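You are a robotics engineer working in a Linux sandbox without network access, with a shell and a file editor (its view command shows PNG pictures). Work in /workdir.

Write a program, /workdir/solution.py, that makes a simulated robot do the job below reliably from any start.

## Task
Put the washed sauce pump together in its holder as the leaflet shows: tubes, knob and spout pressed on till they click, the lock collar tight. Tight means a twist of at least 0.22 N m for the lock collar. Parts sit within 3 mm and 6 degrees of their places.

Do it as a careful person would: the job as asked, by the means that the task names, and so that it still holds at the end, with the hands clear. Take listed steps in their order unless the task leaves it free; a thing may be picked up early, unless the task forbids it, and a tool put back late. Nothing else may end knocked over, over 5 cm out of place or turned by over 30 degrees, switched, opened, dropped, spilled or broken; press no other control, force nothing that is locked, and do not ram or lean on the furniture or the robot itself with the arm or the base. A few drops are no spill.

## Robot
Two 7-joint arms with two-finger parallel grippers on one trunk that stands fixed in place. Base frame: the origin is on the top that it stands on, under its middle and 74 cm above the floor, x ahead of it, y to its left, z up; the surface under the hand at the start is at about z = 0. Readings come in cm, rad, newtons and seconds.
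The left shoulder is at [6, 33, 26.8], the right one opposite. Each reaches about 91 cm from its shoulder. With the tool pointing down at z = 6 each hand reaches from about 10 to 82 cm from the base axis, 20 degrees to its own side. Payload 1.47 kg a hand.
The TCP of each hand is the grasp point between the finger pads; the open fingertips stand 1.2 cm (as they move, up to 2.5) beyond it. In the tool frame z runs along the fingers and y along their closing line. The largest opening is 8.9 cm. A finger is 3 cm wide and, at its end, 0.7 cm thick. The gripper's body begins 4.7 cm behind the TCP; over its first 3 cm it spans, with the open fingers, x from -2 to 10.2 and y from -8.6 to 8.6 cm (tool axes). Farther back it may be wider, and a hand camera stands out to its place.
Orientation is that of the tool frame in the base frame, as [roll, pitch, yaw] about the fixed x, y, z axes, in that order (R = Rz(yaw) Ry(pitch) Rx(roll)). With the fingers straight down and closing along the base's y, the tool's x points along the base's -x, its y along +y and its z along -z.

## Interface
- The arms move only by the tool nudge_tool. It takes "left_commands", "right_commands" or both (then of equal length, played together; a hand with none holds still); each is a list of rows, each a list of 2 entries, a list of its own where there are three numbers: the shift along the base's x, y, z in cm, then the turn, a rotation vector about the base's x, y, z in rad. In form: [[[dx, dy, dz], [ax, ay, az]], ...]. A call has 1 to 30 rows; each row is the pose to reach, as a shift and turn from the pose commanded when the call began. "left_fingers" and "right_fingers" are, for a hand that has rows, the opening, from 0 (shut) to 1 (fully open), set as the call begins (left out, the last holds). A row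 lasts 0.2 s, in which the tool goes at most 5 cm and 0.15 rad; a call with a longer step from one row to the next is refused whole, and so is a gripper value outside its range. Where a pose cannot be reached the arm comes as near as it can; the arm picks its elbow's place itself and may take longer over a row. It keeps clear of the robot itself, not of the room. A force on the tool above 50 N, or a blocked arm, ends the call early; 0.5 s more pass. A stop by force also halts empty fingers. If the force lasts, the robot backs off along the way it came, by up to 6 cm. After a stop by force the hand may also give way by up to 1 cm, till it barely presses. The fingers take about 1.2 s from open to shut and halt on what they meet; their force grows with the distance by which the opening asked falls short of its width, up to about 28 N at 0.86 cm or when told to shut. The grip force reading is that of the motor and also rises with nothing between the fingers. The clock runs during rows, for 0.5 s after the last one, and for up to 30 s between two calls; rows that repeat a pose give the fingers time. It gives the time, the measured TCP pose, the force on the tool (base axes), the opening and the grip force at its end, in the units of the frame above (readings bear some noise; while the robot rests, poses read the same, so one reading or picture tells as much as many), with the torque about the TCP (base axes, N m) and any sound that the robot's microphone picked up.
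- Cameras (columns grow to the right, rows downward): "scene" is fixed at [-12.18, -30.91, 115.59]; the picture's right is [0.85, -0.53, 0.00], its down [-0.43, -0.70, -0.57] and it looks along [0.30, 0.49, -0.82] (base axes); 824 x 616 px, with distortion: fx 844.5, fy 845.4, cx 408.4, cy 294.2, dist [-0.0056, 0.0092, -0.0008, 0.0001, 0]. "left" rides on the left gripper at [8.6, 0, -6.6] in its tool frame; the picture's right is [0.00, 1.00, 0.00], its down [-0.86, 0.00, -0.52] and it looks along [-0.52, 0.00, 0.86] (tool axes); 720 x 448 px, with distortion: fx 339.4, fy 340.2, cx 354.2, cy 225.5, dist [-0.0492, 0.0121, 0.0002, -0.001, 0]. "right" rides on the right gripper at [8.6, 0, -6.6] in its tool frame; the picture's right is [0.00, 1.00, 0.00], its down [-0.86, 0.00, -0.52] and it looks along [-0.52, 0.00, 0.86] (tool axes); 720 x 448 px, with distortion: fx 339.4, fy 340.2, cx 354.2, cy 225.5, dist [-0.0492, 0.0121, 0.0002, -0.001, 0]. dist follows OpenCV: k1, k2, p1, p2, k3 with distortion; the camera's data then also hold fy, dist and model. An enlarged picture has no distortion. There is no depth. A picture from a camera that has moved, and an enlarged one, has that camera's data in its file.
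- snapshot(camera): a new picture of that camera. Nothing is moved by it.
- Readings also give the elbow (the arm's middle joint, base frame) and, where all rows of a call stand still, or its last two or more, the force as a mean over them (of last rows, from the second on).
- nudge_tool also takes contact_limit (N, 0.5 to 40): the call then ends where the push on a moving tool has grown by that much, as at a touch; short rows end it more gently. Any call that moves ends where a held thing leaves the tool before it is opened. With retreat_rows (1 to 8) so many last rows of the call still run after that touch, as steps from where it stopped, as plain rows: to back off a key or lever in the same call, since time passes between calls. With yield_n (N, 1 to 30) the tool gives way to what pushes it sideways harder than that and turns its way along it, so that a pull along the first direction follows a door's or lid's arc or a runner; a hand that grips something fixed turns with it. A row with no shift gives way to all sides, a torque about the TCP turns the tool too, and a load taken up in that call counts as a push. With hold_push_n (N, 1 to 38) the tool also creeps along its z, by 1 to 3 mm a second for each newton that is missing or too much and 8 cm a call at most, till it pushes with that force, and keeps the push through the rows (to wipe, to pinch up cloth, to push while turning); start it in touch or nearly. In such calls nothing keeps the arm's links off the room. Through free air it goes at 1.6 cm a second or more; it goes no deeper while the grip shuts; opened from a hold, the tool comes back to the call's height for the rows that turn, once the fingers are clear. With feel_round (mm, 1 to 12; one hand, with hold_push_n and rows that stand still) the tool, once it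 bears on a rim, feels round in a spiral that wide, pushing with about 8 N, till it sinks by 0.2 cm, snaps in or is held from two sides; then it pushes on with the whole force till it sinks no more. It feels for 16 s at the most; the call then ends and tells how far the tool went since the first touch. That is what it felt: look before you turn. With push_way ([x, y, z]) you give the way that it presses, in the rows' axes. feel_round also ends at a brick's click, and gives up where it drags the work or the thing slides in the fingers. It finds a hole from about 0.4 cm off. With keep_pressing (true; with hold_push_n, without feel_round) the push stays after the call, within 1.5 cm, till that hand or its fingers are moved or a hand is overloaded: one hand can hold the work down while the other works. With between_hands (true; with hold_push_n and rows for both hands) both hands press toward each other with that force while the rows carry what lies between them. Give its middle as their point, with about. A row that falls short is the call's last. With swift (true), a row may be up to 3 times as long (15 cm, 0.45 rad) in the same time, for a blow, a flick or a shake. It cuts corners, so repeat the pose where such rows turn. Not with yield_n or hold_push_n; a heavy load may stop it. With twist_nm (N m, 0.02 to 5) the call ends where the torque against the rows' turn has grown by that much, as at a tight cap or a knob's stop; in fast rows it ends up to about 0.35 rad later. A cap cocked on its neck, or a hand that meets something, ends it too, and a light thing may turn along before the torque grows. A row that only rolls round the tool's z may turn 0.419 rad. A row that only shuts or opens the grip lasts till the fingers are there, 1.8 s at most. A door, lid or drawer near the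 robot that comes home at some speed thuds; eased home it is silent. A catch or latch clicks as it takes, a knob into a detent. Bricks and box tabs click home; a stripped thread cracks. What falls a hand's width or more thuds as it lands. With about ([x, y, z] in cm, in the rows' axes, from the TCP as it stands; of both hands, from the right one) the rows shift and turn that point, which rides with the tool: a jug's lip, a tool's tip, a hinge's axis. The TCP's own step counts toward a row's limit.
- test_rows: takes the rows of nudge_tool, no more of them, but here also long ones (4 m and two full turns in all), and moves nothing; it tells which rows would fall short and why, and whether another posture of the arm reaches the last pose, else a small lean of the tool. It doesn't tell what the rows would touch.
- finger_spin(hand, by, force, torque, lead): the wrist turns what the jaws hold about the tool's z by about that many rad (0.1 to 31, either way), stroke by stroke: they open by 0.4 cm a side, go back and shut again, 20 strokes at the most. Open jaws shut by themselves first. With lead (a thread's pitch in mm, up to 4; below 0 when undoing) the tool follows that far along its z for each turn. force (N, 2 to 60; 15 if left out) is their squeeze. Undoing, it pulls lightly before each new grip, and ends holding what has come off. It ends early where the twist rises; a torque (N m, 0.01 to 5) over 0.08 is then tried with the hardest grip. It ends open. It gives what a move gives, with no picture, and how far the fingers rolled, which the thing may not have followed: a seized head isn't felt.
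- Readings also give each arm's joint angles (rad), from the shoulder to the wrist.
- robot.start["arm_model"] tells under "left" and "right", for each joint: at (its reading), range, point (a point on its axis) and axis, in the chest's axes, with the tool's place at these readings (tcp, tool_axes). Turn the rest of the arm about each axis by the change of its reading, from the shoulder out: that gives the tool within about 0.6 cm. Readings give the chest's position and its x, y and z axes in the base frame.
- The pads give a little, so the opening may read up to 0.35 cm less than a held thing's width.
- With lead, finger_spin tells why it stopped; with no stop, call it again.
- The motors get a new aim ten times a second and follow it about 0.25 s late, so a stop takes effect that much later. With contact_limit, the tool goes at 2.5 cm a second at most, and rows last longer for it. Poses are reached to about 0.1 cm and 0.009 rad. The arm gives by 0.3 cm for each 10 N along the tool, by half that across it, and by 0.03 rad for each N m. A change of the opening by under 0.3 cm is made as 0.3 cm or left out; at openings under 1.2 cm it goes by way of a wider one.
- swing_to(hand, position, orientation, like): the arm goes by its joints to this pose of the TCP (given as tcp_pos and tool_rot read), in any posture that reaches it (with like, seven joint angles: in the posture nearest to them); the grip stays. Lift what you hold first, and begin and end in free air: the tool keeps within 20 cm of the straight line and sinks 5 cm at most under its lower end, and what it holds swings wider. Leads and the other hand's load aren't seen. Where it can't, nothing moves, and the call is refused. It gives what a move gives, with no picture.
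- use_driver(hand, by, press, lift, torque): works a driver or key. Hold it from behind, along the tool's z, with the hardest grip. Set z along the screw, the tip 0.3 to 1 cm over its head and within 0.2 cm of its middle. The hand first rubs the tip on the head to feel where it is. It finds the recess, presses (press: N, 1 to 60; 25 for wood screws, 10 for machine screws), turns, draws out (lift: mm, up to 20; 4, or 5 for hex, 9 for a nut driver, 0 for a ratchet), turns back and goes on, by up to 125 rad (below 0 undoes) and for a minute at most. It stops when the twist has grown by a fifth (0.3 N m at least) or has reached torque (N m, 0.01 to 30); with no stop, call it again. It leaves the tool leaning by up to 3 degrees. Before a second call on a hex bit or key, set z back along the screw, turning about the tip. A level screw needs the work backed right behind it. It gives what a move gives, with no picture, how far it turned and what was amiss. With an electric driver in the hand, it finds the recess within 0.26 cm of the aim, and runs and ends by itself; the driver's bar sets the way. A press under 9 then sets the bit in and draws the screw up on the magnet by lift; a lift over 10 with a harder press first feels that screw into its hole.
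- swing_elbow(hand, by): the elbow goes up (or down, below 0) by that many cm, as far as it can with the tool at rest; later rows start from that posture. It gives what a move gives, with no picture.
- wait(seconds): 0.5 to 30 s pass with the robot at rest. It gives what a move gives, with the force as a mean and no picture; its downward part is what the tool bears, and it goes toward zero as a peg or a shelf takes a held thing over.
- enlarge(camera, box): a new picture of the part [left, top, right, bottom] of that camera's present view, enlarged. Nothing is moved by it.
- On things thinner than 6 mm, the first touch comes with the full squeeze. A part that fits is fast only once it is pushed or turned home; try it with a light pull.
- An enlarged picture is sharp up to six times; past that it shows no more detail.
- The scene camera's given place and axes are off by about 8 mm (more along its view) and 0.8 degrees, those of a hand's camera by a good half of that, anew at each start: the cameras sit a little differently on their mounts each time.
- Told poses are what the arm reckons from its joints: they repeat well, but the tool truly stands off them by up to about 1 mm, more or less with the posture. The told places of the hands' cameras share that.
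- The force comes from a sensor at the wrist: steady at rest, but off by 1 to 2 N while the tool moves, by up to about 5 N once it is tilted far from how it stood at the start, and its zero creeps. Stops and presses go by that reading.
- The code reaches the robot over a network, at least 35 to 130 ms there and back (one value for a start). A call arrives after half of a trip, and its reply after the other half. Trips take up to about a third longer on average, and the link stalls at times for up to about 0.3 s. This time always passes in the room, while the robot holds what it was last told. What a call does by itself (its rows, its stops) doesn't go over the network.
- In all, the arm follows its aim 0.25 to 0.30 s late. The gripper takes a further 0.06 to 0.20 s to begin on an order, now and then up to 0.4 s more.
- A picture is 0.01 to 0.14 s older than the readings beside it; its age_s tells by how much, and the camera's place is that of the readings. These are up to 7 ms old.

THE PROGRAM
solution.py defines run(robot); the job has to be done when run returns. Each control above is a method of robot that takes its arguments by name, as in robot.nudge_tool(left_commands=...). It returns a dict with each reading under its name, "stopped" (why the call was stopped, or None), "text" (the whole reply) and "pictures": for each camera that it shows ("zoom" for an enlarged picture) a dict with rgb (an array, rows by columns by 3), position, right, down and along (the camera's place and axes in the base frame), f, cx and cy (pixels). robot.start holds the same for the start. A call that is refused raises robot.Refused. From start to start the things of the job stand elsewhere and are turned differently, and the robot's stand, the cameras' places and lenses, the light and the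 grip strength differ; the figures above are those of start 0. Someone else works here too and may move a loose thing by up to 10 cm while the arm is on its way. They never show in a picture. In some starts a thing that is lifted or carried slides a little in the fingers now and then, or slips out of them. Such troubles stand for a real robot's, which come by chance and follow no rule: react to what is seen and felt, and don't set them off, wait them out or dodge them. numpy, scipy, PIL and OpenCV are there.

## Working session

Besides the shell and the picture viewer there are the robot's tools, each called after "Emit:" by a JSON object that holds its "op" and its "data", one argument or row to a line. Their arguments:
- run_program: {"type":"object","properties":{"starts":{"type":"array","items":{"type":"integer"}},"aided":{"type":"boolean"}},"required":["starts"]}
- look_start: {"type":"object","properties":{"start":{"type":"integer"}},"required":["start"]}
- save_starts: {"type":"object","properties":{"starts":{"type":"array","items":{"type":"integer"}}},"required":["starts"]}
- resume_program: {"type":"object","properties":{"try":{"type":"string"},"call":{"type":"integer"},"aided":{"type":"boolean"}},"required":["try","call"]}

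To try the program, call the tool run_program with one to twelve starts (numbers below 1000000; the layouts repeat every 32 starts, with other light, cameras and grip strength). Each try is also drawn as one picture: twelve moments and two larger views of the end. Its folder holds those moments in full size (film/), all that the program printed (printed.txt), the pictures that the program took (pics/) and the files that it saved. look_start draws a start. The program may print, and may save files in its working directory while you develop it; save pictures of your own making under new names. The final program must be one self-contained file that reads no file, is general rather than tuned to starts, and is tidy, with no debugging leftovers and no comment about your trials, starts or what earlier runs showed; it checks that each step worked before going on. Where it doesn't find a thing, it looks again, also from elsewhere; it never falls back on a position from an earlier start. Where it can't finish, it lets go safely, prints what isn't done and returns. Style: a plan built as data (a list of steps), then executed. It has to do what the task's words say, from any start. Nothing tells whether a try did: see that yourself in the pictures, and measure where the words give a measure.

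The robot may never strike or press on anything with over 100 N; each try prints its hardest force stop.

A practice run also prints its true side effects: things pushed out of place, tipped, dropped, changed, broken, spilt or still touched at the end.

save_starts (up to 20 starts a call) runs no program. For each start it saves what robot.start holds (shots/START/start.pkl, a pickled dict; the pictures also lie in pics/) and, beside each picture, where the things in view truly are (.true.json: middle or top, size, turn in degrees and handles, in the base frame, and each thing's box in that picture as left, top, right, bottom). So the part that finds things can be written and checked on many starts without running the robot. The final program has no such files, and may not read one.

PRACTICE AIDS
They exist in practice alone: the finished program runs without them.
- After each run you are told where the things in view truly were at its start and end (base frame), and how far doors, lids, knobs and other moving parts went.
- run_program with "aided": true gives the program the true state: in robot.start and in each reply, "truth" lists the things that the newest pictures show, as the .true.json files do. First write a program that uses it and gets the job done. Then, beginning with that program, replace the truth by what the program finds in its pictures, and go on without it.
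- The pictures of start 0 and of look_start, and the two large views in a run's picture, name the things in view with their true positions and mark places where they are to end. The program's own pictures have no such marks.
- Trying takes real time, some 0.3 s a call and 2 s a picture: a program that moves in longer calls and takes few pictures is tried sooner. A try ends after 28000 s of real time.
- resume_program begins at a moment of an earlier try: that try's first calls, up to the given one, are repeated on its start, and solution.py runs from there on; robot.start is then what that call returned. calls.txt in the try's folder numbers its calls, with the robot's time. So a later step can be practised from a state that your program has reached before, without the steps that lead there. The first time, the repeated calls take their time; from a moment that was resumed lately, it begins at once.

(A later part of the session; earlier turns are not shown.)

```bash
cd /workdir; mkdir -p dev; cat > dev/montage.py <<'EOF'
import sys, cv2, numpy as np
def montage(ims, cols, scale=1.0, labels=None):
    ims=[cv2.resize(i,None,fx=scale,fy=scale,interpolation=cv2.INTER_AREA if scale<1 else cv2.INTER_CUBIC) for i in ims]
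    h=max(i.shape[0] for i in ims); w=max(i.shape[1] for i in ims)
    rows=(len(ims)+cols-1)//cols
    M=np.zeros((rows*h,cols*w,3),np.uint8)
    for k,i in enumerate(ims):
        if i.ndim==2: i=cv2.cvtColor(i,cv2.COLOR_GRAY2BGR)
        r,c=divmod(k,cols); M[r*h:r*h+i.shape[0],c*w:c*w+i.shape[1]]=i
        if labels: cv2.putText(M,str(labels[k]),(c*w+4,r*h+18),0,0.6,(0,255,255),2)
    return M
if __name__=='__main__':
    out=sys.argv[1]; cols=int(sys.argv[2]); sc=float(sys.argv[3]); fs=sys.argv[4:]
    cv2.imwrite(out,montage([cv2.imread(f) for f in fs],cols,sc,[f.replace('/pics','').replace('.png','')[-22:] for f in fs]))
EOF
python3 dev/montage.py dev/m0.png 3 0.75 shots/{1,2,3,4,5,6,7,8,9}/pics/000_scene.png
python3 - <<'EOF'
import json,pickle
for s in range(32):
    d=pickle.load(open(f'shots/{s}/start.pkl','rb'))
    T={}
    for c in ['scene','left','right']:
        for t in json.load(open(f'shots/{s}/pics/000_{c}.true.json'))['things']:
            T[(t['name'],tuple(t['centre']))]=t
    print(s,d['left_tcp_pos'],d['right_tcp_pos'],d['pictures']['scene']['position'])
    print('    ','; '.join(f"{k[0]} {k[1][0]},{k[1][1]},{k[1][2]} y{t['yaw']:.0f}"+(f" T{t['tilt']}" if t['tilt'] else '') for k,t in sorted(T.items())))
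EOF
```

```text
0 [38.98, 50.22, 29.99] [38.84, 5.12, 31.17] [-12.18 -30.91 115.59]
     brass rinse nozzle 30.0,-11.5,1.8 y-90; brass rinse nozzle 40.0,-11.5,1.8 y-90; grey wash jet 35.0,-11.5,1.8 y-90; grey wash jet 45.0,-11.5,1.8 y-90; lock collar 43.2,18.9,0.9 y-96; outlet tube 44.5,47.5,6.8 y-90; plunger 33.8,58.1,5.8 y161; portion ring 9.1,11.2,0.6 y72; portion ring 22.5,17.2,0.6 y-104; pump cover 28.1,3.6,0.4 y-93; red knob 28.8,15.5,1.5 y-171; return spring 45.6,34.1,2.3 y35; swivel spout 45.6,3.6,1.6 y8; valve ball 22.4,33.7,0.7 y94; valve ball 42.6,39.8,0.7 y24; valve foot 30.0,31.5,2.3 y-90
1 [6.87, 73.04, 26.41] [38.38, 7.6, 32.46] [  9.14  28.13 103.48]
     brass rinse nozzle 30.0,-6.5,1.8 y-90; brass rinse nozzle 40.0,-6.5,1.8 y-90; grey wash jet 35.0,-6.5,1.8 y-90; grey wash jet 45.0,-6.5,1.8 y-90; lock collar 32.8,4.0,0.9 y71; outlet tube 44.5,52.5,6.8 y-90; plunger 16.1,57.9,5.0 y-7; portion ring 19.3,18.3,0.6 y-164; portion ring 25.1,19.2,0.6 y45; pump barrel 27.0,62.1,2.8 y116 T85; pump cover 17.8,39.8,0.4 y-177; red knob 32.6,22.9,1.5 y160; return spring 10.7,60.1,2.3 y20; swivel spout 46.1,42.6,1.6 y127; valve ball 26.5,51.9,1.7 y-127; valve ball 43.0,57.6,1.5 y-3
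2 [37.76, 34.81, 30.78] [45.2, -9.99, 26.25] [-14.07  23.65  95.85]
     brass rinse nozzle 35.0,-36.5,1.8 y-90; grey wash jet 40.0,-36.5,1.8 y-90; lock collar 14.4,12.8,0.9 y95; outlet tube 39.5,22.5,6.8 y-90; plunger 26.7,-14.3,5.0 y-43; portion ring 30.6,-4.3,0.6 y156; portion ring 40.7,-4.1,0.6 y95; pump barrel 20.4,31.8,2.8 y92 T85; pump cover 41.9,8.1,1.4 y90 T18; red knob 22.9,-5.1,1.5 y126; return spring 33.3,11.1,2.3 y109; sauce pump leaflet 56.4,6.5,13.3 y-90; swivel spout 14.7,-14.6,1.6 y-26; valve ball 33.4,36.7,0.7 y96; valve ball 40.6,40.1,0.7 y-103; valve foot 25.0,6.5,2.3 y-90
3 [38.78, 51.0, 29.9] [46.18, 2.68, 25.55] [  3.01 105.7   64.1 ]
     brass rinse nozzle 40.0,-11.5,1.8 y-90; brass rinse nozzle 45.0,-16.5,1.8 y-90; grey wash jet 35.0,-11.5,1.8 y-90; grey wash jet 40.0,-16.5,1.8 y-90; grey wash jet 45.0,-11.5,1.8 y-90; lock collar 20.2,34.2,0.9 y-137; outlet tube 44.5,47.5,6.8 y-90; plunger 15.8,58.7,5.0 y77; portion ring 15.9,10.0,0.6 y-88; pump barrel 42.4,59.4,2.5 y41 T97; pump cover 40.2,35.4,1.6 y125; red knob 34.0,10.6,1.5 y125; return spring 29.4,18.8,2.3 y61; swivel spout 25.3,11.7,1.6 y15; valve ball 30.6,57.4,1.5 y-40; valve ball 54.9,57.9,0.7 y-142
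4 [6.84, 73.06, 35.65] [46.15, 3.01, 28.06] [  6.76  53.39 102.8 ]
     blue drive jet 35.0,-11.5,1.8 y-90; brass rinse nozzle 40.0,-6.5,1.8 y-90; brass rinse nozzle 45.0,-11.5,1.8 y-90; grey wash jet 35.0,-6.5,1.8 y-90; grey wash jet 40.0,-11.5,1.8 y-90; grey wash jet 45.0,-6.5,1.8 y-90; lock collar 43.4,13.6,0.9 y63; outlet tube 44.5,52.5,6.8 y-90; plunger 37.0,56.0,5.8 y14; portion ring 20.6,37.3,0.6 y112; portion ring 43.8,45.7,0.6 y12; pump barrel 22.1,67.7,2.1 y21 T87; pump cover 42.0,33.3,1.5 y132 T10; red knob 14.6,40.4,1.5 y77; return spring 16.8,56.0,2.3 y-2; valve ball 32.8,57.0,1.5 y153 T133
5 [41.14, 21.08, 29.94] [38.74, -5.75, 29.19] [-9.02  0.24 77.88]
     brass rinse nozzle 40.0,-41.5,1.8 y-90; lock collar 14.0,-9.9,0.9 y-128; outlet tube 44.5,17.5,6.8 y-90; plunger 32.2,19.1,5.8 y-123; portion ring 13.3,-27.3,0.6 y-15; portion ring 45.8,-11.6,0.6 y9; pump barrel 16.1,22.9,2.1 y-153 T87; pump cover 46.4,6.3,1.6 y-104; red knob 25.6,-13.5,1.5 y-171; return spring 36.7,10.1,1.2 y-177 T90; sauce pump leaflet 61.4,1.5,13.3 y-90; swivel spout 36.4,-18.8,1.6 y-124; valve ball 11.5,-4.2,0.7 y-114; valve ball 57.5,28.6,0.7 y130; valve foot 30.0,1.5,2.3 y-90
6 [35.72, 38.33, 32.21] [46.27, 1.64, 32.28] [-10.72 130.79  79.44]
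     brass rinse nozzle 40.0,-11.5,1.8 y-90; grey wash jet 35.0,-11.5,1.8 y-90; grey wash jet 45.0,-11.5,1.8 y-90; lock collar 30.8,16.8,0.9 y64; outlet tube 44.5,47.5,6.8 y-90; plunger 17.1,34.8,5.0 y72; portion ring 26.0,9.2,0.6 y-93; portion ring 36.1,33.9,0.6 y104; pump barrel 33.2,53.7,2.9 y-89 T87; pump cover 42.1,22.4,1.1 y-148 T7; red knob 22.0,15.6,1.5 y36; return spring 16.0,61.0,2.3 y33; swivel spout 40.4,11.0,1.6 y123; valve ball 17.7,41.8,0.7 y119; valve ball 46.2,40.3,0.7 y52; valve foot 30.0,31.5,2.3 y-90
7 [39.47, 24.21, 32.17] [38.76, -5.68, 33.21] [-9.05  0.8  78.08]
     lock collar 25.1,-9.7,0.9 y100; outlet tube 44.5,17.5,6.8 y-90; plunger 14.2,8.8,5.0 y-80; portion ring 16.0,1.8,0.6 y-78; portion ring 31.0,-32.8,0.6 y39; pump barrel 40.3,26.2,2.8 y101 T86; pump cover 41.4,-1.9,1.5 y153 T12; red knob 35.2,-13.7,1.5 y-34; return spring 46.2,34.4,2.3 y-142; sauce pump leaflet 61.4,1.5,13.3 y-90; swivel spout 44.1,-22.3,1.6 y-88; valve ball 40.1,11.4,0.7 y51; valve foot 30.0,1.5,2.3 y-90
8 [32.99, 51.31, 28.49] [51.29, 0.77, 29.5] [-13.43 120.28  95.32]
     brass rinse nozzle 40.0,-11.5,1.8 y-90; brass rinse nozzle 45.0,-16.5,1.8 y-90; grey wash jet 45.0,-11.5,1.8 y-90; lock collar 18.6,18.3,0.9 y155; outlet tube 44.5,47.5,6.8 y-90; plunger 30.7,47.7,5.8 y117; portion ring 20.0,31.2,0.6 y18; portion ring 38.3,20.7,0.6 y-166; pump barrel 39.0,55.9,2.9 y-78 T87; pump cover 36.6,19.1,1.4 y-9 T21; red knob 23.6,2.6,1.5 y108; return spring 51.8,61.9,2.3 y-7; swivel spout 32.0,2.2,1.6 y3; valve ball 17.4,42.8,0.7 y144; valve ball 22.7,24.6,0.7 y-62; valve foot 30.0,31.5,2.3 y-90
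9 [38.27, 51.43, 33.21] [38.94, 3.56, 32.75] [-17.24 -37.74  62.46]
     brass rinse nozzle 30.0,-11.5,1.8 y-90; brass rinse nozzle 40.0,-11.5,1.8 y-90; grey wash jet 35.0,-11.5,1.8 y-90; grey wash jet 45.0,-11.5,1.8 y-90; lock collar 10.2,14.1,0.9 y101; outlet tube 44.5,47.5,6.8 y-90; plunger 38.4,38.2,5.0 y-173; portion ring 23.5,25.6,0.6 y155; portion ring 38.8,17.1,0.6 y35; pump barrel 22.0,35.3,2.0 y-131 T87; pump cover 40.9,27.2,1.6 y-43; red knob 27.6,12.5,1.5 y29; return spring 17.6,51.8,2.3 y23; swivel spout 32.6,3.2,1.6 y-57; valve ball 18.5,28.5,0.7 y-21; valve ball 45.8,38.9,0.7 y-43
10 [43.26, 16.56, 24.98] [39.18, -24.68, 33.51] [  9.66 -28.66  96.04]
     brass rinse nozzle 40.0,-41.5,1.8 y-90; grey wash jet 35.0,-41.5,1.8 y-90; lock collar 28.1,-27.5,0.9 y52; outlet tube 44.5,17.5,6.8 y-90; plunger 38.5,-0.5,5.0 y49; portion ring 17.7,-13.6,0.6 y-28; portion ring 43.0,-23.2,0.6 y-111; pump barrel 21.9,3.8,2.1 y-60 T87; pump cover 35.3,11.7,1.1 y11 T4; red knob 25.1,-14.3,1.5 y4; return spring 23.9,20.7,3.1 y-35; sauce pump leaflet 60.6,2.4,13.3 y-89; swivel spout 33.6,-14.7,1.6 y-86; valve ball 39.7,22.0,1.5 y139; valve ball 43.8,-8.5,0.7 y-86; valve foot 30.0,1.5,2.3 y-90
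11 [46.29, 0.78, 31.41] [35.49, -29.69, 33.85] [-19.27 -46.34  80.03]
     brass rinse nozzle 40.0,-41.5,1.8 y-90; grey wash jet 35.0,-41.5,1.8 y-90; lock collar 21.6,-27.8,0.9 y-24; outlet tube 44.5,17.5,6.8 y-90; plunger 23.6,-10.8,5.0 y-68; portion ring 38.3,-27.5,0.6 y48; portion ring 40.3,-18.1,0.6 y22; pump barrel 16.7,25.1,2.1 y160 T87; pump cover 28.0,28.3,1.2 y54 T3; red knob 19.6,9.1,1.5 y-177; return spring 47.6,33.3,2.3 y-134; sauce pump leaflet 59.3,1.1,13.3 y-88; swivel spout 50.9,-26.3,1.6 y-44; valve ball 21.5,4.0,0.7 y90; valve ball 40.2,9.4,0.7 y-65; valve foot 30.0,1.5,2.3 y-90
12 [36.81, 13.37, 32.2] [39.79, -23.66, 33.92] [-15.87 -53.82  83.08]
     brass rinse nozzle 40.0,-41.5,1.8 y-90; grey wash jet 35.0,-41.5,1.8 y-90; lock collar 5.0,-13.4,0.9 y145; outlet tube 44.5,17.5,6.8 y-90; plunger 15.7,19.2,1.0 y-95 T96; portion ring 37.6,-32.8,0.6 y32; portion ring 41.3,-10.0,0.6 y-179; pump barrel 49.4,29.4,2.1 y-51 T87; pump cover 13.2,8.2,0.4 y-90; red knob 20.2,-10.1,1.5 y33; return spring 35.0,20.4,3.1 y32; sauce pump leaflet 60.1,0.7,13.3 y-88; swivel spout 30.7,-18.2,1.6 y-57; valve ball 18.7,14.8,0.7 y75; valve ball 20.7,3.9,0.7 y-99; valve foot 30.0,1.5,2.3 y-90
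13 [44.43, 45.63, 34.14] [38.94, -4.6, 30.57] [ -7.77 -13.86 104.02]
     lock collar 18.4,-3.3,0.9 y-70; outlet tube 44.5,17.5,6.8 y-90; plunger 31.1,28.8,5.8 y109; portion ring 24.2,10.3,0.6 y-98; portion ring 46.9,9.5,0.6 y173; pump barrel 14.1,12.6,2.1 y-145 T87; pump cover 53.5,33.5,0.4 y-79; red knob 42.3,-13.0,1.5 y-143; return spring 34.1,-6.5,2.4 y85 T11; sauce pump leaflet 61.4,1.5,13.3 y-90; swivel spout 42.0,-23.0,1.6 y-28; valve ball 3.4,10.8,0.7 y164; valve ball 42.8,-6.6,0.7 y149; valve foot 30.0,1.5,2.3 y-90
14 [6.85, 73.05, 30.6] [46.13, 3.79, 24.68] [ -4.89 -24.61  70.71]
     brass rinse nozzle 40.0,-11.5,1.8 y-90; brass rinse nozzle 45.0,-16.5,1.8 y-90; grey wash jet 35.0,-11.5,1.8 y-90; grey wash jet 45.0,-11.5,1.8 y-90; lock collar 40.5,18.1,0.9 y2; outlet tube 44.5,47.5,6.8 y-90; plunger 24.0,36.6,1.0 y-24 T96; portion ring 18.8,17.2,0.6 y46; portion ring 44.1,39.0,0.6 y-148; pump barrel 33.3,42.7,2.6 y-55 T81; pump cover 26.4,12.3,0.4 y103; red knob 16.3,43.6,1.5 y111; return spring 28.6,54.5,3.1 y50; swivel spout 38.7,7.7,1.6 y15; valve ball 25.3,62.7,0.7 y-3; valve ball 37.9,25.6,0.7 y-47
15 [41.48, 51.38, 26.66] [38.73, 5.87, 34.75] [ 11.93 100.51  66.67]
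     brass rinse nozzle 40.0,-11.5,1.8 y-90; grey wash jet 35.0,-11.5,1.8 y-90; lock collar 23.5,12.9,0.9 y133; outlet tube 44.5,47.5,6.8 y-90; plunger 25.4,37.1,1.0 y133 T96; portion ring 11.4,10.0,0.6 y80; portion ring 36.4,18.6,0.6 y5; pump barrel 35.7,32.8,2.0 y-173 T87; pump cover 47.2,37.3,1.3 y-88 T20; red knob 18.7,-3.1,1.5 y-113; return spring 16.7,28.3,2.3 y108; sauce pump leaflet 61.4,31.5,13.3 y-90; swivel spout 41.4,7.6,1.6 y161; valve ball 13.2,53.5,0.7 y86; valve ball 38.4,65.8,0.7 y77; valve foot 30.0,31.5,2.3 y-90
16 [38.64, 6.6, 29.45] [57.98, -32.62, 25.44] [-20.72 -48.71  78.26]
     grey wash jet 30.0,-46.5,1.8 y-90; lock collar 39.6,-14.1,0.9 y-61; outlet tube 44.5,17.5,6.8 y-90; plunger 19.9,-8.7,5.0 y-123; portion ring 13.1,-5.6,0.6 y33; portion ring 35.2,-23.8,0.6 y54; pump barrel 32.2,33.3,2.1 y13 T87; pump cover 28.8,14.0,1.2 y-156 T9; red knob 12.8,-11.1,1.5 y-172; return spring 40.2,35.9,2.3 y-22; sauce pump leaflet 61.4,1.5,13.3 y-90; spray arm leaflet 61.4,-70.5,13.3 y-90; swivel spout 40.4,1.6,1.6 y9; valve ball 8.7,21.8,0.7 y176; valve ball 44.0,9.3,0.7 y-164; valve foot 30.0,1.5,2.3 y-90
17 [43.87, 14.6, 28.76] [37.33, -11.95, 33.96] [-24.69 -34.65  77.42]
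     brass rinse nozzle 40.0,-41.5,1.8 y-90; grey wash jet 35.0,-41.5,1.8 y-90; lock collar 29.7,-23.9,0.9 y-160; outlet tube 44.5,17.5,6.8 y-90; plunger 24.4,-1.4,5.0 y-105; portion ring 11.9,-12.4,0.6 y156; portion ring 28.1,-10.3,0.6 y180; pump barrel 31.8,12.6,2.4 y37 T95; pump cover 13.9,6.2,0.4 y-44; red knob 39.6,3.2,1.5 y78; return spring 40.5,34.3,2.3 y19; sauce pump leaflet 59.7,2.6,13.3 y-95; swivel spout 10.0,-4.0,1.6 y174; valve ball 17.0,-3.0,0.7 y155; valve ball 30.3,35.0,0.7 y-115; valve foot 30.0,1.5,2.3 y-90
18 [43.62, 34.82, 27.99] [51.49, -7.2, 27.18] [ -0.11   9.75 101.18]
     brass rinse nozzle 40.0,-41.5,1.8 y-90; grey wash jet 45.0,-41.5,1.8 y-90; lock collar 15.6,12.0,0.9 y138; outlet tube 44.5,17.5,6.8 y-90; plunger 15.0,1.2,5.0 y-17; portion ring 24.6,-9.0,0.6 y-50; portion ring 40.4,-24.5,0.6 y95; pump barrel 33.7,26.9,2.8 y-52 T87; pump cover 37.6,6.3,1.1 y92 T15; red knob 12.2,-6.3,1.5 y86; return spring 23.7,27.3,3.1 y-66; sauce pump leaflet 59.5,2.6,13.3 y-92; swivel spout 41.7,-11.4,1.6 y-43; valve ball 24.5,2.5,0.7 y65; valve ball 36.0,35.2,0.7 y-47; valve foot 30.0,1.5,2.3 y-90
19 [44.62, 12.25, 27.69] [39.63, -23.83, 27.77] [-18.6  -53.4  112.29]
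     brass rinse nozzle 40.0,-41.5,1.8 y-90; grey wash jet 35.0,-41.5,1.8 y-90; grey wash jet 45.0,-41.5,1.8 y-90; lock collar 24.9,-22.2,0.9 y-95; outlet tube 44.5,17.5,6.8 y-90; plunger 53.7,28.0,5.0 y-95; portion ring 16.3,13.5,0.6 y-93; portion ring 19.8,-15.8,0.6 y142; pump barrel 31.4,35.6,2.1 y66 T87; pump cover 43.0,1.1,1.6 y-96; red knob 18.7,-7.5,1.5 y-120; return spring 19.1,1.3,2.3 y159; sauce pump leaflet 60.3,1.1,13.3 y-86; swivel spout 41.8,-19.1,1.6 y-77; valve ball 25.3,19.6,1.5 y-27; valve ball 32.9,-8.9,0.7 y159
20 [46.23, 1.61, 31.74] [38.17, -37.33, 30.95] [ 9.04 75.37 67.35]
     brass rinse nozzle 30.0,-41.5,1.8 y-90; brass rinse nozzle 40.0,-41.5,1.8 y-90; grey wash jet 35.0,-41.5,1.8 y-90; grey wash jet 45.0,-41.5,1.8 y-90; lock collar 30.2,-32.5,0.9 y-97; outlet tube 44.5,17.5,6.8 y-90; plunger 37.5,-7.1,5.0 y115; portion ring 34.0,-14.7,0.6 y-1; portion ring 40.1,-17.9,0.6 y143; pump barrel 38.6,34.6,2.1 y39 T87; pump cover 39.3,-15.0,1.4 y-174 T11; red knob 37.2,-29.7,1.5 y92; return spring 38.8,12.1,2.3 y-4; sauce pump leaflet 61.8,0.7,13.3 y-90; swivel spout 18.7,3.6,1.6 y64; valve ball 45.0,-7.9,0.7 y-19
21 [46.9, 33.73, 27.63] [38.07, -9.24, 32.54] [-21.38 -36.36  77.54]
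     brass rinse nozzle 35.0,-36.5,1.8 y-90; grey wash jet 40.0,-36.5,1.8 y-90; lock collar 9.9,-11.3,0.9 y-108; outlet tube 39.5,22.5,6.8 y-90; plunger 32.9,26.3,5.8 y72; portion ring 11.8,4.6,0.6 y82; portion ring 35.3,-9.5,0.6 y121; pump barrel 41.3,39.6,2.1 y141 T87; pump cover 39.2,11.8,1.6 y-107; red knob 41.2,-10.2,1.5 y95; return spring 25.8,26.6,3.1 y27; sauce pump leaflet 56.4,6.5,13.3 y-90; swivel spout 23.6,-14.0,1.6 y-152; valve ball 8.1,9.6,0.7 y-80; valve ball 16.3,-0.3,0.7 y-137; valve foot 25.0,6.5,2.3 y-90
22 [40.0, 35.41, 28.64] [38.64, -6.46, 28.58] [-30.4  -35.86  72.24]
     brass rinse nozzle 35.0,-36.5,1.8 y-90; grey wash jet 40.0,-36.5,1.8 y-90; lock collar 5.1,20.0,0.9 y-58; outlet tube 39.5,22.5,6.8 y-90; plunger 38.1,-8.4,5.0 y-111; portion ring 33.3,6.4,0.6 y88; portion ring 41.9,5.5,0.6 y3; pump barrel 32.5,38.1,2.1 y-32 T87; pump cover 23.0,-10.7,0.4 y177; red knob 12.2,7.2,1.5 y146; return spring 15.2,21.2,1.2 y-95 T90; sauce pump leaflet 55.2,6.9,13.3 y-92; swivel spout 9.3,-2.3,1.6 y91; valve ball 29.0,23.2,1.5 y-62; valve ball 32.0,12.4,0.7 y20; valve foot 25.0,6.5,2.3 y-90
23 [6.84, 73.01, 29.26] [38.89, 4.53, 30.95] [-51.26 182.55  61.31]
     brass rinse nozzle 40.0,-11.5,1.8 y-90; grey wash jet 35.0,-11.5,1.8 y-90; grey wash jet 45.0,-11.5,1.8 y-90; lock collar 19.0,40.4,0.9 y6; outlet tube 44.5,47.5,6.8 y-90; plunger 26.3,19.2,5.0 y93; portion ring 16.6,24.6,0.6 y141; portion ring 28.6,41.2,0.6 y171; pump barrel 34.5,39.0,2.0 y-111 T87; pump cover 22.0,51.1,1.1 y-91 T14; red knob 34.8,14.4,1.5 y141; return spring 29.1,64.8,2.3 y-77; sauce pump leaflet 59.4,18.2,13.3 y-87; swivel spout 31.2,3.2,1.6 y138; valve ball 10.9,50.9,0.7 y155; valve ball 38.6,33.7,0.7 y-30
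24 [36.46, 14.29, 33.85] [36.37, -14.6, 33.55] [  8.36 -71.69  51.59]
     brass rinse nozzle 40.0,-41.5,1.8 y-90; grey wash jet 35.0,-41.5,1.8 y-90; lock collar 33.1,-17.1,0.9 y86; outlet tube 44.5,17.5,6.8 y-90; plunger 34.5,-10.2,5.0 y71; portion ring 44.3,9.7,0.6 y166; portion ring 46.0,-16.8,0.6 y7; pump barrel 42.2,3.2,2.8 y-80 T96; pump cover 14.6,10.1,0.4 y63; red knob 38.8,-27.2,1.5 y-17; return spring 24.2,34.1,2.3 y11; sauce pump leaflet 59.6,1.0,13.3 y-89; swivel spout 17.0,-6.5,1.6 y54; valve ball 38.8,19.9,1.5 y12; valve ball 43.7,34.9,0.7 y-91; valve foot 30.0,1.5,2.3 y-90
25 [41.23, 21.01, 30.0] [43.32, -16.27, 26.37] [-30.98 -47.05 113.27]
     brass rinse nozzle 40.0,-41.5,1.8 y-90; grey wash jet 45.0,-41.5,1.8 y-90; lock collar 20.7,-20.3,0.9 y-130; outlet tube 44.5,17.5,6.8 y-90; plunger 39.6,10.4,4.3 y60 T47; portion ring 16.9,-1.7,0.6 y-132; portion ring 44.6,-10.9,0.6 y-6; pump barrel 37.5,10.0,2.0 y74 T87; pump cover 33.8,-14.1,0.4 y13; red knob 20.1,-10.9,1.5 y130; return spring 43.0,2.8,2.6 y-124; sauce pump leaflet 61.2,1.4,13.3 y-91; swivel spout 16.6,4.5,1.6 y-174; valve ball 29.8,25.4,1.5 y9; valve ball 52.9,28.3,0.7 y35; valve foot 30.0,1.5,2.3 y-90
26 [45.38, 9.08, 25.08] [39.16, -24.52, 29.97] [ -3.29 -12.93  99.19]
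     brass rinse nozzle 40.0,-41.5,1.8 y-90; grey wash jet 35.0,-41.5,1.8 y-90; lock collar 23.8,-29.1,0.9 y-77; outlet tube 44.5,17.5,6.8 y-90; plunger 12.9,-3.0,5.0 y-61; portion ring 22.6,7.9,0.6 y-57; portion ring 24.8,-18.2,0.6 y-82; pump barrel 15.4,12.2,2.1 y-155 T87; pump cover 41.7,7.8,1.3 y-169 T19; red knob 35.1,-24.5,1.5 y-17; return spring 33.9,22.8,3.1 y101; sauce pump leaflet 61.4,1.5,13.3 y-90; swivel spout 34.5,-15.2,1.6 y-70; valve ball 29.9,18.3,1.5 y-77; valve ball 39.9,22.4,1.5 y-44; valve foot 30.0,1.5,2.3 y-90
27 [6.85, 73.07, 28.73] [39.05, 3.15, 27.59] [ 7.32  9.59 99.82]
     brass rinse nozzle 30.0,-11.5,1.8 y-90; brass rinse nozzle 40.0,-11.5,1.8 y-90; grey wash jet 35.0,-11.5,1.8 y-90; grey wash jet 45.0,-11.5,1.8 y-90; lock collar 43.7,14.9,0.9 y-164; outlet tube 44.5,47.5,6.8 y-90; plunger 30.8,51.3,5.8 y-107; portion ring 7.2,11.6,0.6 y164; portion ring 27.7,4.4,0.6 y-23; pump barrel 15.0,45.8,2.1 y-135 T87; pump cover 29.1,15.3,0.4 y-66; red knob 18.3,16.4,1.5 y104; return spring 27.4,64.8,2.3 y33; swivel spout 34.2,-0.6,1.6 y-179; valve ball 26.6,49.7,1.5 y-173; valve ball 37.9,50.5,1.5 y-45
28 [37.35, 11.75, 32.19] [41.4, -20.76, 31.5] [ 10.45 -79.54  36.27]
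     brass rinse nozzle 40.0,-41.5,1.8 y-90; grey wash jet 45.0,-41.5,1.8 y-90; lock collar 47.4,-19.1,0.9 y7; outlet tube 44.5,17.5,6.8 y-90; plunger 31.2,-10.2,5.0 y176; portion ring 19.3,-12.0,0.6 y18; portion ring 48.0,10.1,0.6 y159; pump barrel 17.4,20.5,2.1 y96 T87; pump cover 15.9,6.0,0.4 y-43; red knob 33.7,-32.6,1.5 y-129; return spring 22.1,34.1,2.3 y-28; sauce pump leaflet 61.4,1.5,13.3 y-90; swivel spout 40.7,-11.1,1.6 y-180; valve ball 36.4,18.2,1.5 y89; valve ball 37.8,2.8,0.7 y-73; valve foot 30.0,1.5,2.3 y-90
29 [36.66, 43.88, 30.58] [38.85, 4.76, 35.15] [-3.8  98.43 57.49]
     brass rinse nozzle 40.0,-11.5,1.8 y-90; grey wash jet 35.0,-11.5,1.8 y-90; grey wash jet 45.0,-11.5,1.8 y-90; lock collar 46.7,30.8,0.9 y-96; outlet tube 44.5,47.5,6.8 y-90; plunger 33.8,51.0,5.8 y-72; portion ring 25.7,6.6,0.6 y6; portion ring 34.0,14.5,0.6 y-77; pump barrel 17.4,56.1,2.0 y-121 T87; pump cover 34.6,15.5,1.6 y128 T15; return spring 47.5,39.2,2.3 y26; sauce pump leaflet 61.6,33.4,13.3 y-90; swivel spout 33.0,40.3,1.6 y4; valve ball 18.9,40.3,0.7 y34; valve ball 39.1,52.5,1.5 y-60; valve foot 30.0,31.5,2.3 y-90
30 [42.29, 18.81, 25.75] [42.83, -17.57, 27.63] [  7.45   9.46 101.26]
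     brass rinse nozzle 40.0,-41.5,1.8 y-90; grey wash jet 45.0,-41.5,1.8 y-90; lock collar 18.0,-9.6,0.9 y95; outlet tube 44.5,17.5,6.8 y-90; plunger 24.1,14.7,5.8 y-100; portion ring 13.7,-21.2,0.6 y-173; portion ring 38.2,3.1,0.6 y52; pump barrel 24.2,25.8,2.8 y69 T86; pump cover 16.2,7.1,0.4 y14; red knob 39.0,-22.8,1.5 y-139; return spring 30.9,28.1,3.1 y-98; sauce pump leaflet 60.3,1.7,13.3 y-90; swivel spout 41.0,-9.1,1.6 y-142; valve ball 28.4,16.7,1.5 y80; valve ball 31.5,20.4,1.5 y144; valve foot 30.0,1.5,2.3 y-90
31 [37.04, 12.55, 31.2] [37.27, -12.11, 32.65] [ 10.09 -64.64  60.95]
     brass rinse nozzle 40.0,-41.5,1.8 y-90; grey wash jet 35.0,-41.5,1.8 y-90; lock collar 14.8,-6.5,0.9 y-162; outlet tube 44.5,17.5,6.8 y-90; plunger 40.3,7.2,2.4 y-157 T78; portion ring 11.4,1.2,0.6 y91; portion ring 41.2,-14.8,0.6 y101; pump barrel 29.4,23.1,2.9 y-114 T87; pump cover 42.1,0.8,1.6 y-85; red knob 22.6,8.3,1.5 y-147; return spring 41.6,26.0,3.1 y-127; sauce pump leaflet 61.4,1.5,13.3 y-90; swivel spout 31.5,-10.9,1.6 y-28; valve ball 38.5,9.4,0.7 y-4; valve ball 49.6,-4.4,0.7 y1; valve foot 30.0,1.5,2.3 y-90
```

View /workdir/dev/m0.png

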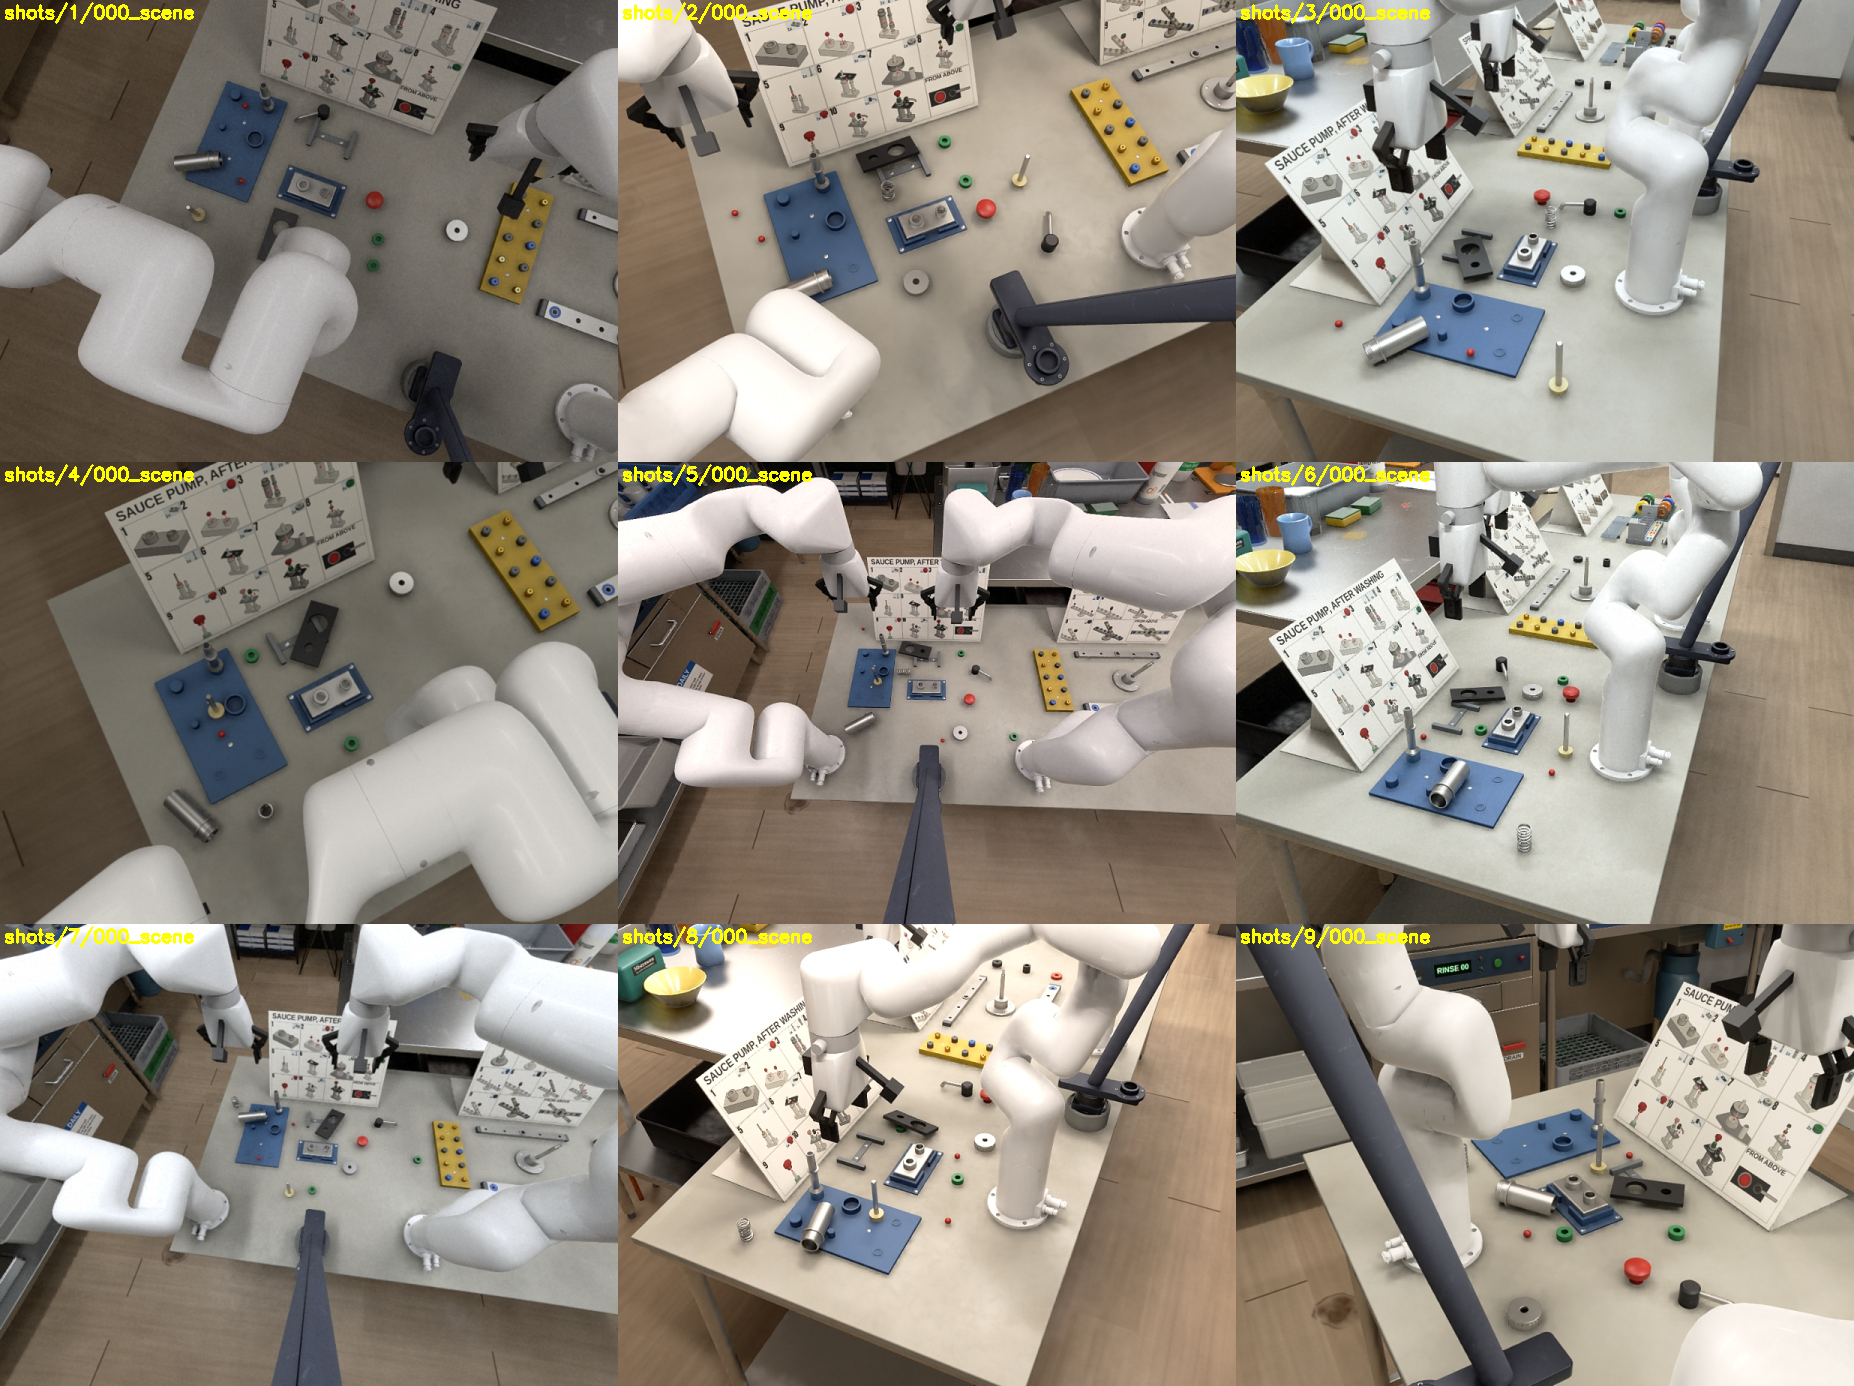

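```bash
cd /workdir; cat > solution.py <<'EOF'
import numpy as np, cv2
from scipy.spatial.transform import Rotation as Rot
def save(name,p): cv2.imwrite(name, cv2.cvtColor(np.asarray(p['rgb']),cv2.COLOR_RGB2BGR))
def run(robot):
    s=robot.start
    print([m for m in dir(robot) if not m.startswith('_')])
    p0=np.array(s['left_tcp_pos']); 
    tgt=np.array([36,31.5,27.]); rv=np.array([0,-0.45,0])
    n=8
    rows=[[list((tgt-p0)*k/n),list(rv*k/n)] for k in range(1,n+1)]
    rr=[[[0,-20*k/n,0],[0,0,0]] for k in range(1,n+1)]
    r=robot.nudge_tool(left_commands=rows,right_commands=rr)
    print(r['text']); print(r.keys(), r['pictures'].keys())
    r=robot.snapshot(camera='left'); print(r['text']); print(r.keys())
    for i,b in enumerate([[180,80,360,200],[340,80,520,200],[180,180,360,300],[340,180,520,300],[180,280,360,400],[340,280,520,400]]):
        r=robot.enlarge(camera='left',box=b)
        print(r['text'], {k:(v if k!='rgb' else v.shape) for k,v in r['pictures']['zoom'].items()})
EOF
```

```text
(no output)
```

Emit:
{"op": "run_program", "data": {
  "starts": [0],
  "aided": true
}}

```text
start 0: the program ran to its end; ended at 3 s after 8 calls; force stops 0; side effects: none; picture: runs/004_start0/film.png
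truly, at the start (base frame, cm): valve ball middle [22.4, 33.7, 0.7], turned 94.0 degrees; valve ball middle [42.6, 39.8, 0.7], turned 24.0 degrees; return spring middle [45.6, 34.1, 2.3], turned 35.0 degrees; plunger middle [33.8, 58.1, 5.8], turned 161.0 degrees; pump cover middle [28.1, 3.6, 0.4], turned -93.0 degrees; portion ring middle [9.1, 11.2, 0.6], turned 72.0 degrees; portion ring middle [22.5, 17.2, 0.6], turned -104.0 degrees; outlet tube middle [44.5, 47.5, 6.8], turned -90.0 degrees; lock collar middle [43.2, 18.9, 0.9], turned -96.0 degrees; red knob middle [28.8, 15.5, 1.5], turned -171.0 degrees; swivel spout middle [45.6, 3.6, 1.6], turned 8.0 degrees; brass rinse nozzle middle [40.0, -11.5, 1.8], turned -90.0 degrees; grey wash jet middle [35.0, -11.5, 1.8], turned -90.0 degrees; grey wash jet middle [45.0, -11.5, 1.8], turned -90.0 degrees; brass rinse nozzle middle [30.0, -11.5, 1.8], turned -90.0 degrees; valve foot middle [30.0, 31.5, 2.3], turned -90.0 degrees
truly, at the end (base frame, cm): valve ball middle [22.4, 33.7, 0.7], turned 94.0 degrees; valve ball middle [42.6, 39.8, 0.7], turned 24.0 degrees; return spring middle [45.6, 34.1, 2.3], turned 35.0 degrees; plunger middle [33.8, 58.1, 5.8], turned 161.0 degrees; pump cover middle [28.1, 3.6, 0.4], turned -93.0 degrees; portion ring middle [9.1, 11.2, 0.6], turned 72.0 degrees; portion ring middle [22.5, 17.2, 0.6], turned -104.0 degrees; outlet tube middle [44.5, 47.5, 6.8], turned -90.0 degrees; lock collar middle [43.2, 18.9, 0.9], turned -96.0 degrees; red knob middle [28.8, 15.5, 1.5], turned -171.0 degrees; swivel spout middle [45.6, 3.6, 1.6], turned 8.0 degrees; valve foot middle [30.0, 31.5, 2.3], turned -90.0 degrees; grey wash jet middle [40.0, -16.5, 1.8], turned -90.0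 degrees; brass rinse nozzle middle [40.0, -11.5, 1.8], turned -90.0 degrees; blue drive jet middle [35.0, -16.5, 1.8], turned -90.0 degrees; grey wash jet middle [35.0, -11.5, 1.8], turned -90.0 degrees
 about the tool's z of: [6.283, -0.524]
chest position: [-0.01, 0.01, 26.79]
chest axes: [[1.0, 0.0, 0.0], [0.0, 1.0, 0.0], [0.0, 0.0, 1.0]]
dict_keys(['stopped', 'text', 't', 'left_tcp_pos', 'left_tool_rot', 'left_force', 'left_wrist_torque', 'left_grip_width', 'left_grip_force', 'left_joint angles', 'left_elbow', 'right_tcp_pos', 'right_tool_rot', 'right_force', 'right_wrist_torque', 'right_grip_width', 'right_grip_force', 'right_joint angles', 'right_elbow', "left joints allow a turn about the tool's z of", "right joints allow a turn about the tool's z of", 'chest position', 'chest axes', 'truth', 'pictures']) dict_keys([])
taken
dict_keys(['stopped', 'text', 'taken', 'truth', 'pictures'])
3.67 times; it has an f, cx and cy of its own {'position': array([25.2 , 31.51, 29.21]), 'right': array([-0.0034,  1.    , -0.0028]), 'down': array([0.549 , 0.0042, 0.8358]), 'along': array([ 0.8358,  0.0013, -0.549 ]), 'f': 1245.3, 'cx': 674.6, 'cy': 543.3, 'age_s': 0.027, 'rgb': (450, 720, 3)}
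3.66 times; it has an f, cx and cy of its own {'position': array([25.2 , 31.52, 29.22]), 'right': array([-0.0034,  1.    , -0.0032]), 'down': array([0.5493, 0.0045, 0.8356]), 'along': array([ 0.8357,  0.0011, -0.5493]), 'f': 1243.5, 'cx': 75.7, 'cy': 543.2, 'age_s': 0.03, 'rgb': (450, 720, 3)}
3.71 times; it has an f, cx and cy of its own {'position': array([25.2 , 31.53, 29.22]), 'right': array([-0.0034,  1.    , -0.0034]), 'down': array([0.5494, 0.0047, 0.8356]), 'along': array([ 0.8356,  0.0009, -0.5494]), 'f': 1259.6, 'cx': 676.4, 'cy': 170.4, 'age_s': 0.034, 'rgb': (450, 720, 3)}
3.71 times; it has an f, cx and cy of its own {'position': array([25.21, 31.54, 29.23]), 'right': array([-0.0034,  1.    , -0.0036]), 'down': array([0.5495, 0.0049, 0.8355]), 'along': array([ 0.8355,  0.0009, -0.5495]), 'f': 1257.8, 'cx': 74.3, 'cy': 170.5, 'age_s': 0.038, 'rgb': (450, 720, 3)}
3.64 times; it has an f, cx and cy of its own {'position': array([25.21, 31.54, 29.23]), 'right': array([-0.0035,  1.    , -0.0038]), 'down': array([0.5494, 0.0051, 0.8356]), 'along': array([ 8.356e-01,  8.000e-04, -5.494e-01]), 'f': 1236.5, 'cx': 673.4, 'cy': -198.6, 'age_s': 0.041, 'rgb': (450, 720, 3)}
3.64 times; it has an f, cx and cy of its own {'position': array([25.21, 31.53, 29.23]), 'right': array([-0.0034,  1.    , -0.0039]), 'down': array([0.5495, 0.0052, 0.8355]), 'along': array([ 8.355e-01,  7.000e-04, -5.495e-01]), 'f': 1233.9, 'cx': 76.9, 'cy': -198.2, 'age_s': 0.045, 'rgb': (450, 720, 3)}
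```

```bash
cd /workdir; ls -R runs/004_start0 | head -60; cat runs/004_start0/printed.txt | head -40; cat runs/004_start0/calls.txt; python3 - <<'EOF'
import cv2,glob,sys
sys.path.insert(0,'dev')
from montage import montage
fs=sorted(glob.glob('runs/004_start0/pics/*zoom*.png'))
print(fs)
ims=[cv2.rotate(cv2.imread(f),cv2.ROTATE_180) for f in fs][::-1]
cv2.imwrite('dev/m0.png',montage(ims,2))
EOF
```

```text
runs/004_start0:
calls.txt
film
film.png
pics
printed.txt
solution.py

runs/004_start0/film:
00_0s.png
01_0s.png
02_0s.png
03_0s.png
04_0s.png
05_0s.png
06_3s.png
07_3s.png
08_3s.png
09_3s.png
10_3s.png
11_3s.png

runs/004_start0/pics:
000_left.json
000_left.png
000_right.json
000_right.png
000_scene.json
000_scene.png
002_left.json
002_left.png
003_zoom.json
003_zoom.png
004_zoom.json
004_zoom.png
005_zoom.json
005_zoom.png
006_zoom.json
006_zoom.png
007_zoom.json
007_zoom.png
008_zoom.json
008_zoom.png
['Refused', 'start']
t: 2.2
left_tcp_pos: [35.97, 31.47, 26.99]
left_tool_rot: [-3.14, 0.449, -3.14]
left_force: [0.0, 0.1, 0.1]
left_wrist_torque: [-0.01, 0.01, -0.02]
left_grip_width: 8.88
left_grip_force: 0.0
left_joint angles: [-0.625, -1.206, 0.518, 2.793, 0.696, 1.115, 2.634]
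left_elbow: [-13.32, 15.79, 41.5]
right_tcp_pos: [38.79, -14.91, 31.11]
right_tool_rot: [3.14, 0.0, 3.142]
right_force: [0.0, 0.0, 0.3]
right_wrist_torque: [0.0, 0.0, 0.01]
right_grip_width: 8.88
right_grip_force: 0.1
right_joint angles: [0.621, -0.356, -0.099, 2.155, -0.035, 1.34, -2.604]
right_elbow: [2.02, -36.5, 56.09]
left joints allow a turn about the tool's z of: [6.283, -0.524]
right joints allow a turn about the tool's z of: [6.283, -0.524]
chest position: [-0.01, 0.01, 26.79]
chest axes: [[1.0, 0.0, 0.0], [0.0, 1.0, 0.0], [0.0, 0.0, 1.0]]
dict_keys(['stopped', 'text', 't', 'left_tcp_pos', 'left_tool_rot', 'left_force', 'left_wrist_torque', 'left_grip_width', 'left_grip_force', 'left_joint angles', 'left_elbow', 'right_tcp_pos', 'right_tool_rot', 'right_force', 'right_wrist_torque', 'right_grip_width', 'right_grip_force', 'right_joint angles', 'right_elbow', "left joints allow a turn about the tool's z of", "right joints allow a turn about the tool's z of", 'chest position', 'chest axes', 'truth', 'pictures']) dict_keys([])
taken
dict_keys(['stopped', 'text', 'taken', 'truth', 'pictures'])
3.67 times; it has an f, cx and cy of its own {'position': array([25.2 , 31.51, 29.21]), 'right': array([-0.0034,  1.    , -0.0028]), 'down': array([0.549 , 0.0042, 0.8358]), 'along': array([ 0.8358,  0.0013, -0.549 ]), 'f': 1245.3, 'cx': 674.6, 'cy': 543.3, 'age_s': 0.027, 'rgb': (450, 720, 3)}
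3.66 times; it has an f, cx and cy of its own {'position': array([25.2 , 31.52, 29.22]), 'right': array([-0.0034,  1.    , -0.0032]), 'down': array([0.5493, 0.0045, 0.8356]), 'along': array([ 0.8357,  0.0011, -0.5493]), 'f': 1243.5, 'cx': 75.7, 'cy': 543.2, 'age_s': 0.03, 'rgb': (450, 720, 3)}
3.71 times; it has an f, cx and cy of its own {'position': array([25.2 , 31.53, 29.22]), 'right': array([-0.0034,  1.    , -0.0034]), 'down': array([0.5494, 0.0047, 0.8356]), 'along': array([ 0.8356,  0.0009, -0.5494]), 'f': 1259.6, 'cx': 676.4, 'cy': 170.4, 'age_s': 0.034, 'rgb': (450, 720, 3)}
3.71 times; it has an f, cx and cy of its own {'position': array([25.21, 31.54, 29.23]), 'right': array([-0.0034,  1.    , -0.0036]), 'down': array([0.5495, 0.0049, 0.8355]), 'along': array([ 0.8355,  0.0009, -0.5495]), 'f': 1257.8, 'cx': 74.3, 'cy': 170.5, 'age_s': 0.038, 'rgb': (450, 720, 3)}
3.64 times; it has an f, cx and cy of its own {'position': array([25.21, 31.54, 29.23]), 'right': array([-0.0035,  1.    , -0.0038]), 'down': array([0.5494, 0.0051, 0.8356]), 'along': array([ 8.356e-01,  8.000e-04, -5.494e-01]), 'f': 1236.5, 'cx': 673.4, 'cy': -198.6, 'age_s': 0.041, 'rgb': (450, 720, 3)}
3.64 times; it has an f, cx and cy of its own {'position': array([25.21, 31.53, 29.23]), 'right': array([-0.0034,  1.    , -0.0039]), 'down': array([0.5495, 0.0052, 0.8355]), 'along': array([ 8.355e-01,  7.000e-04, -5.495e-01]), 'f': 1233.9, 'cx': 76.9, 'cy': -198.2, 'age_s': 0.045, 'rgb': (450, 720, 3)}
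1 2.2 s nudge_tool
2 2.2 s snapshot
3 2.3 s enlarge
4 2.4 s enlarge
5 2.5 s enlarge
6 2.5 s enlarge
7 2.6 s enlarge
8 2.7 s enlarge
['runs/004_start0/pics/003_zoom.png', 'runs/004_start0/pics/004_zoom.png', 'runs/004_start0/pics/005_zoom.png', 'runs/004_start0/pics/006_zoom.png', 'runs/004_start0/pics/007_zoom.png', 'runs/004_start0/pics/008_zoom.png']
```

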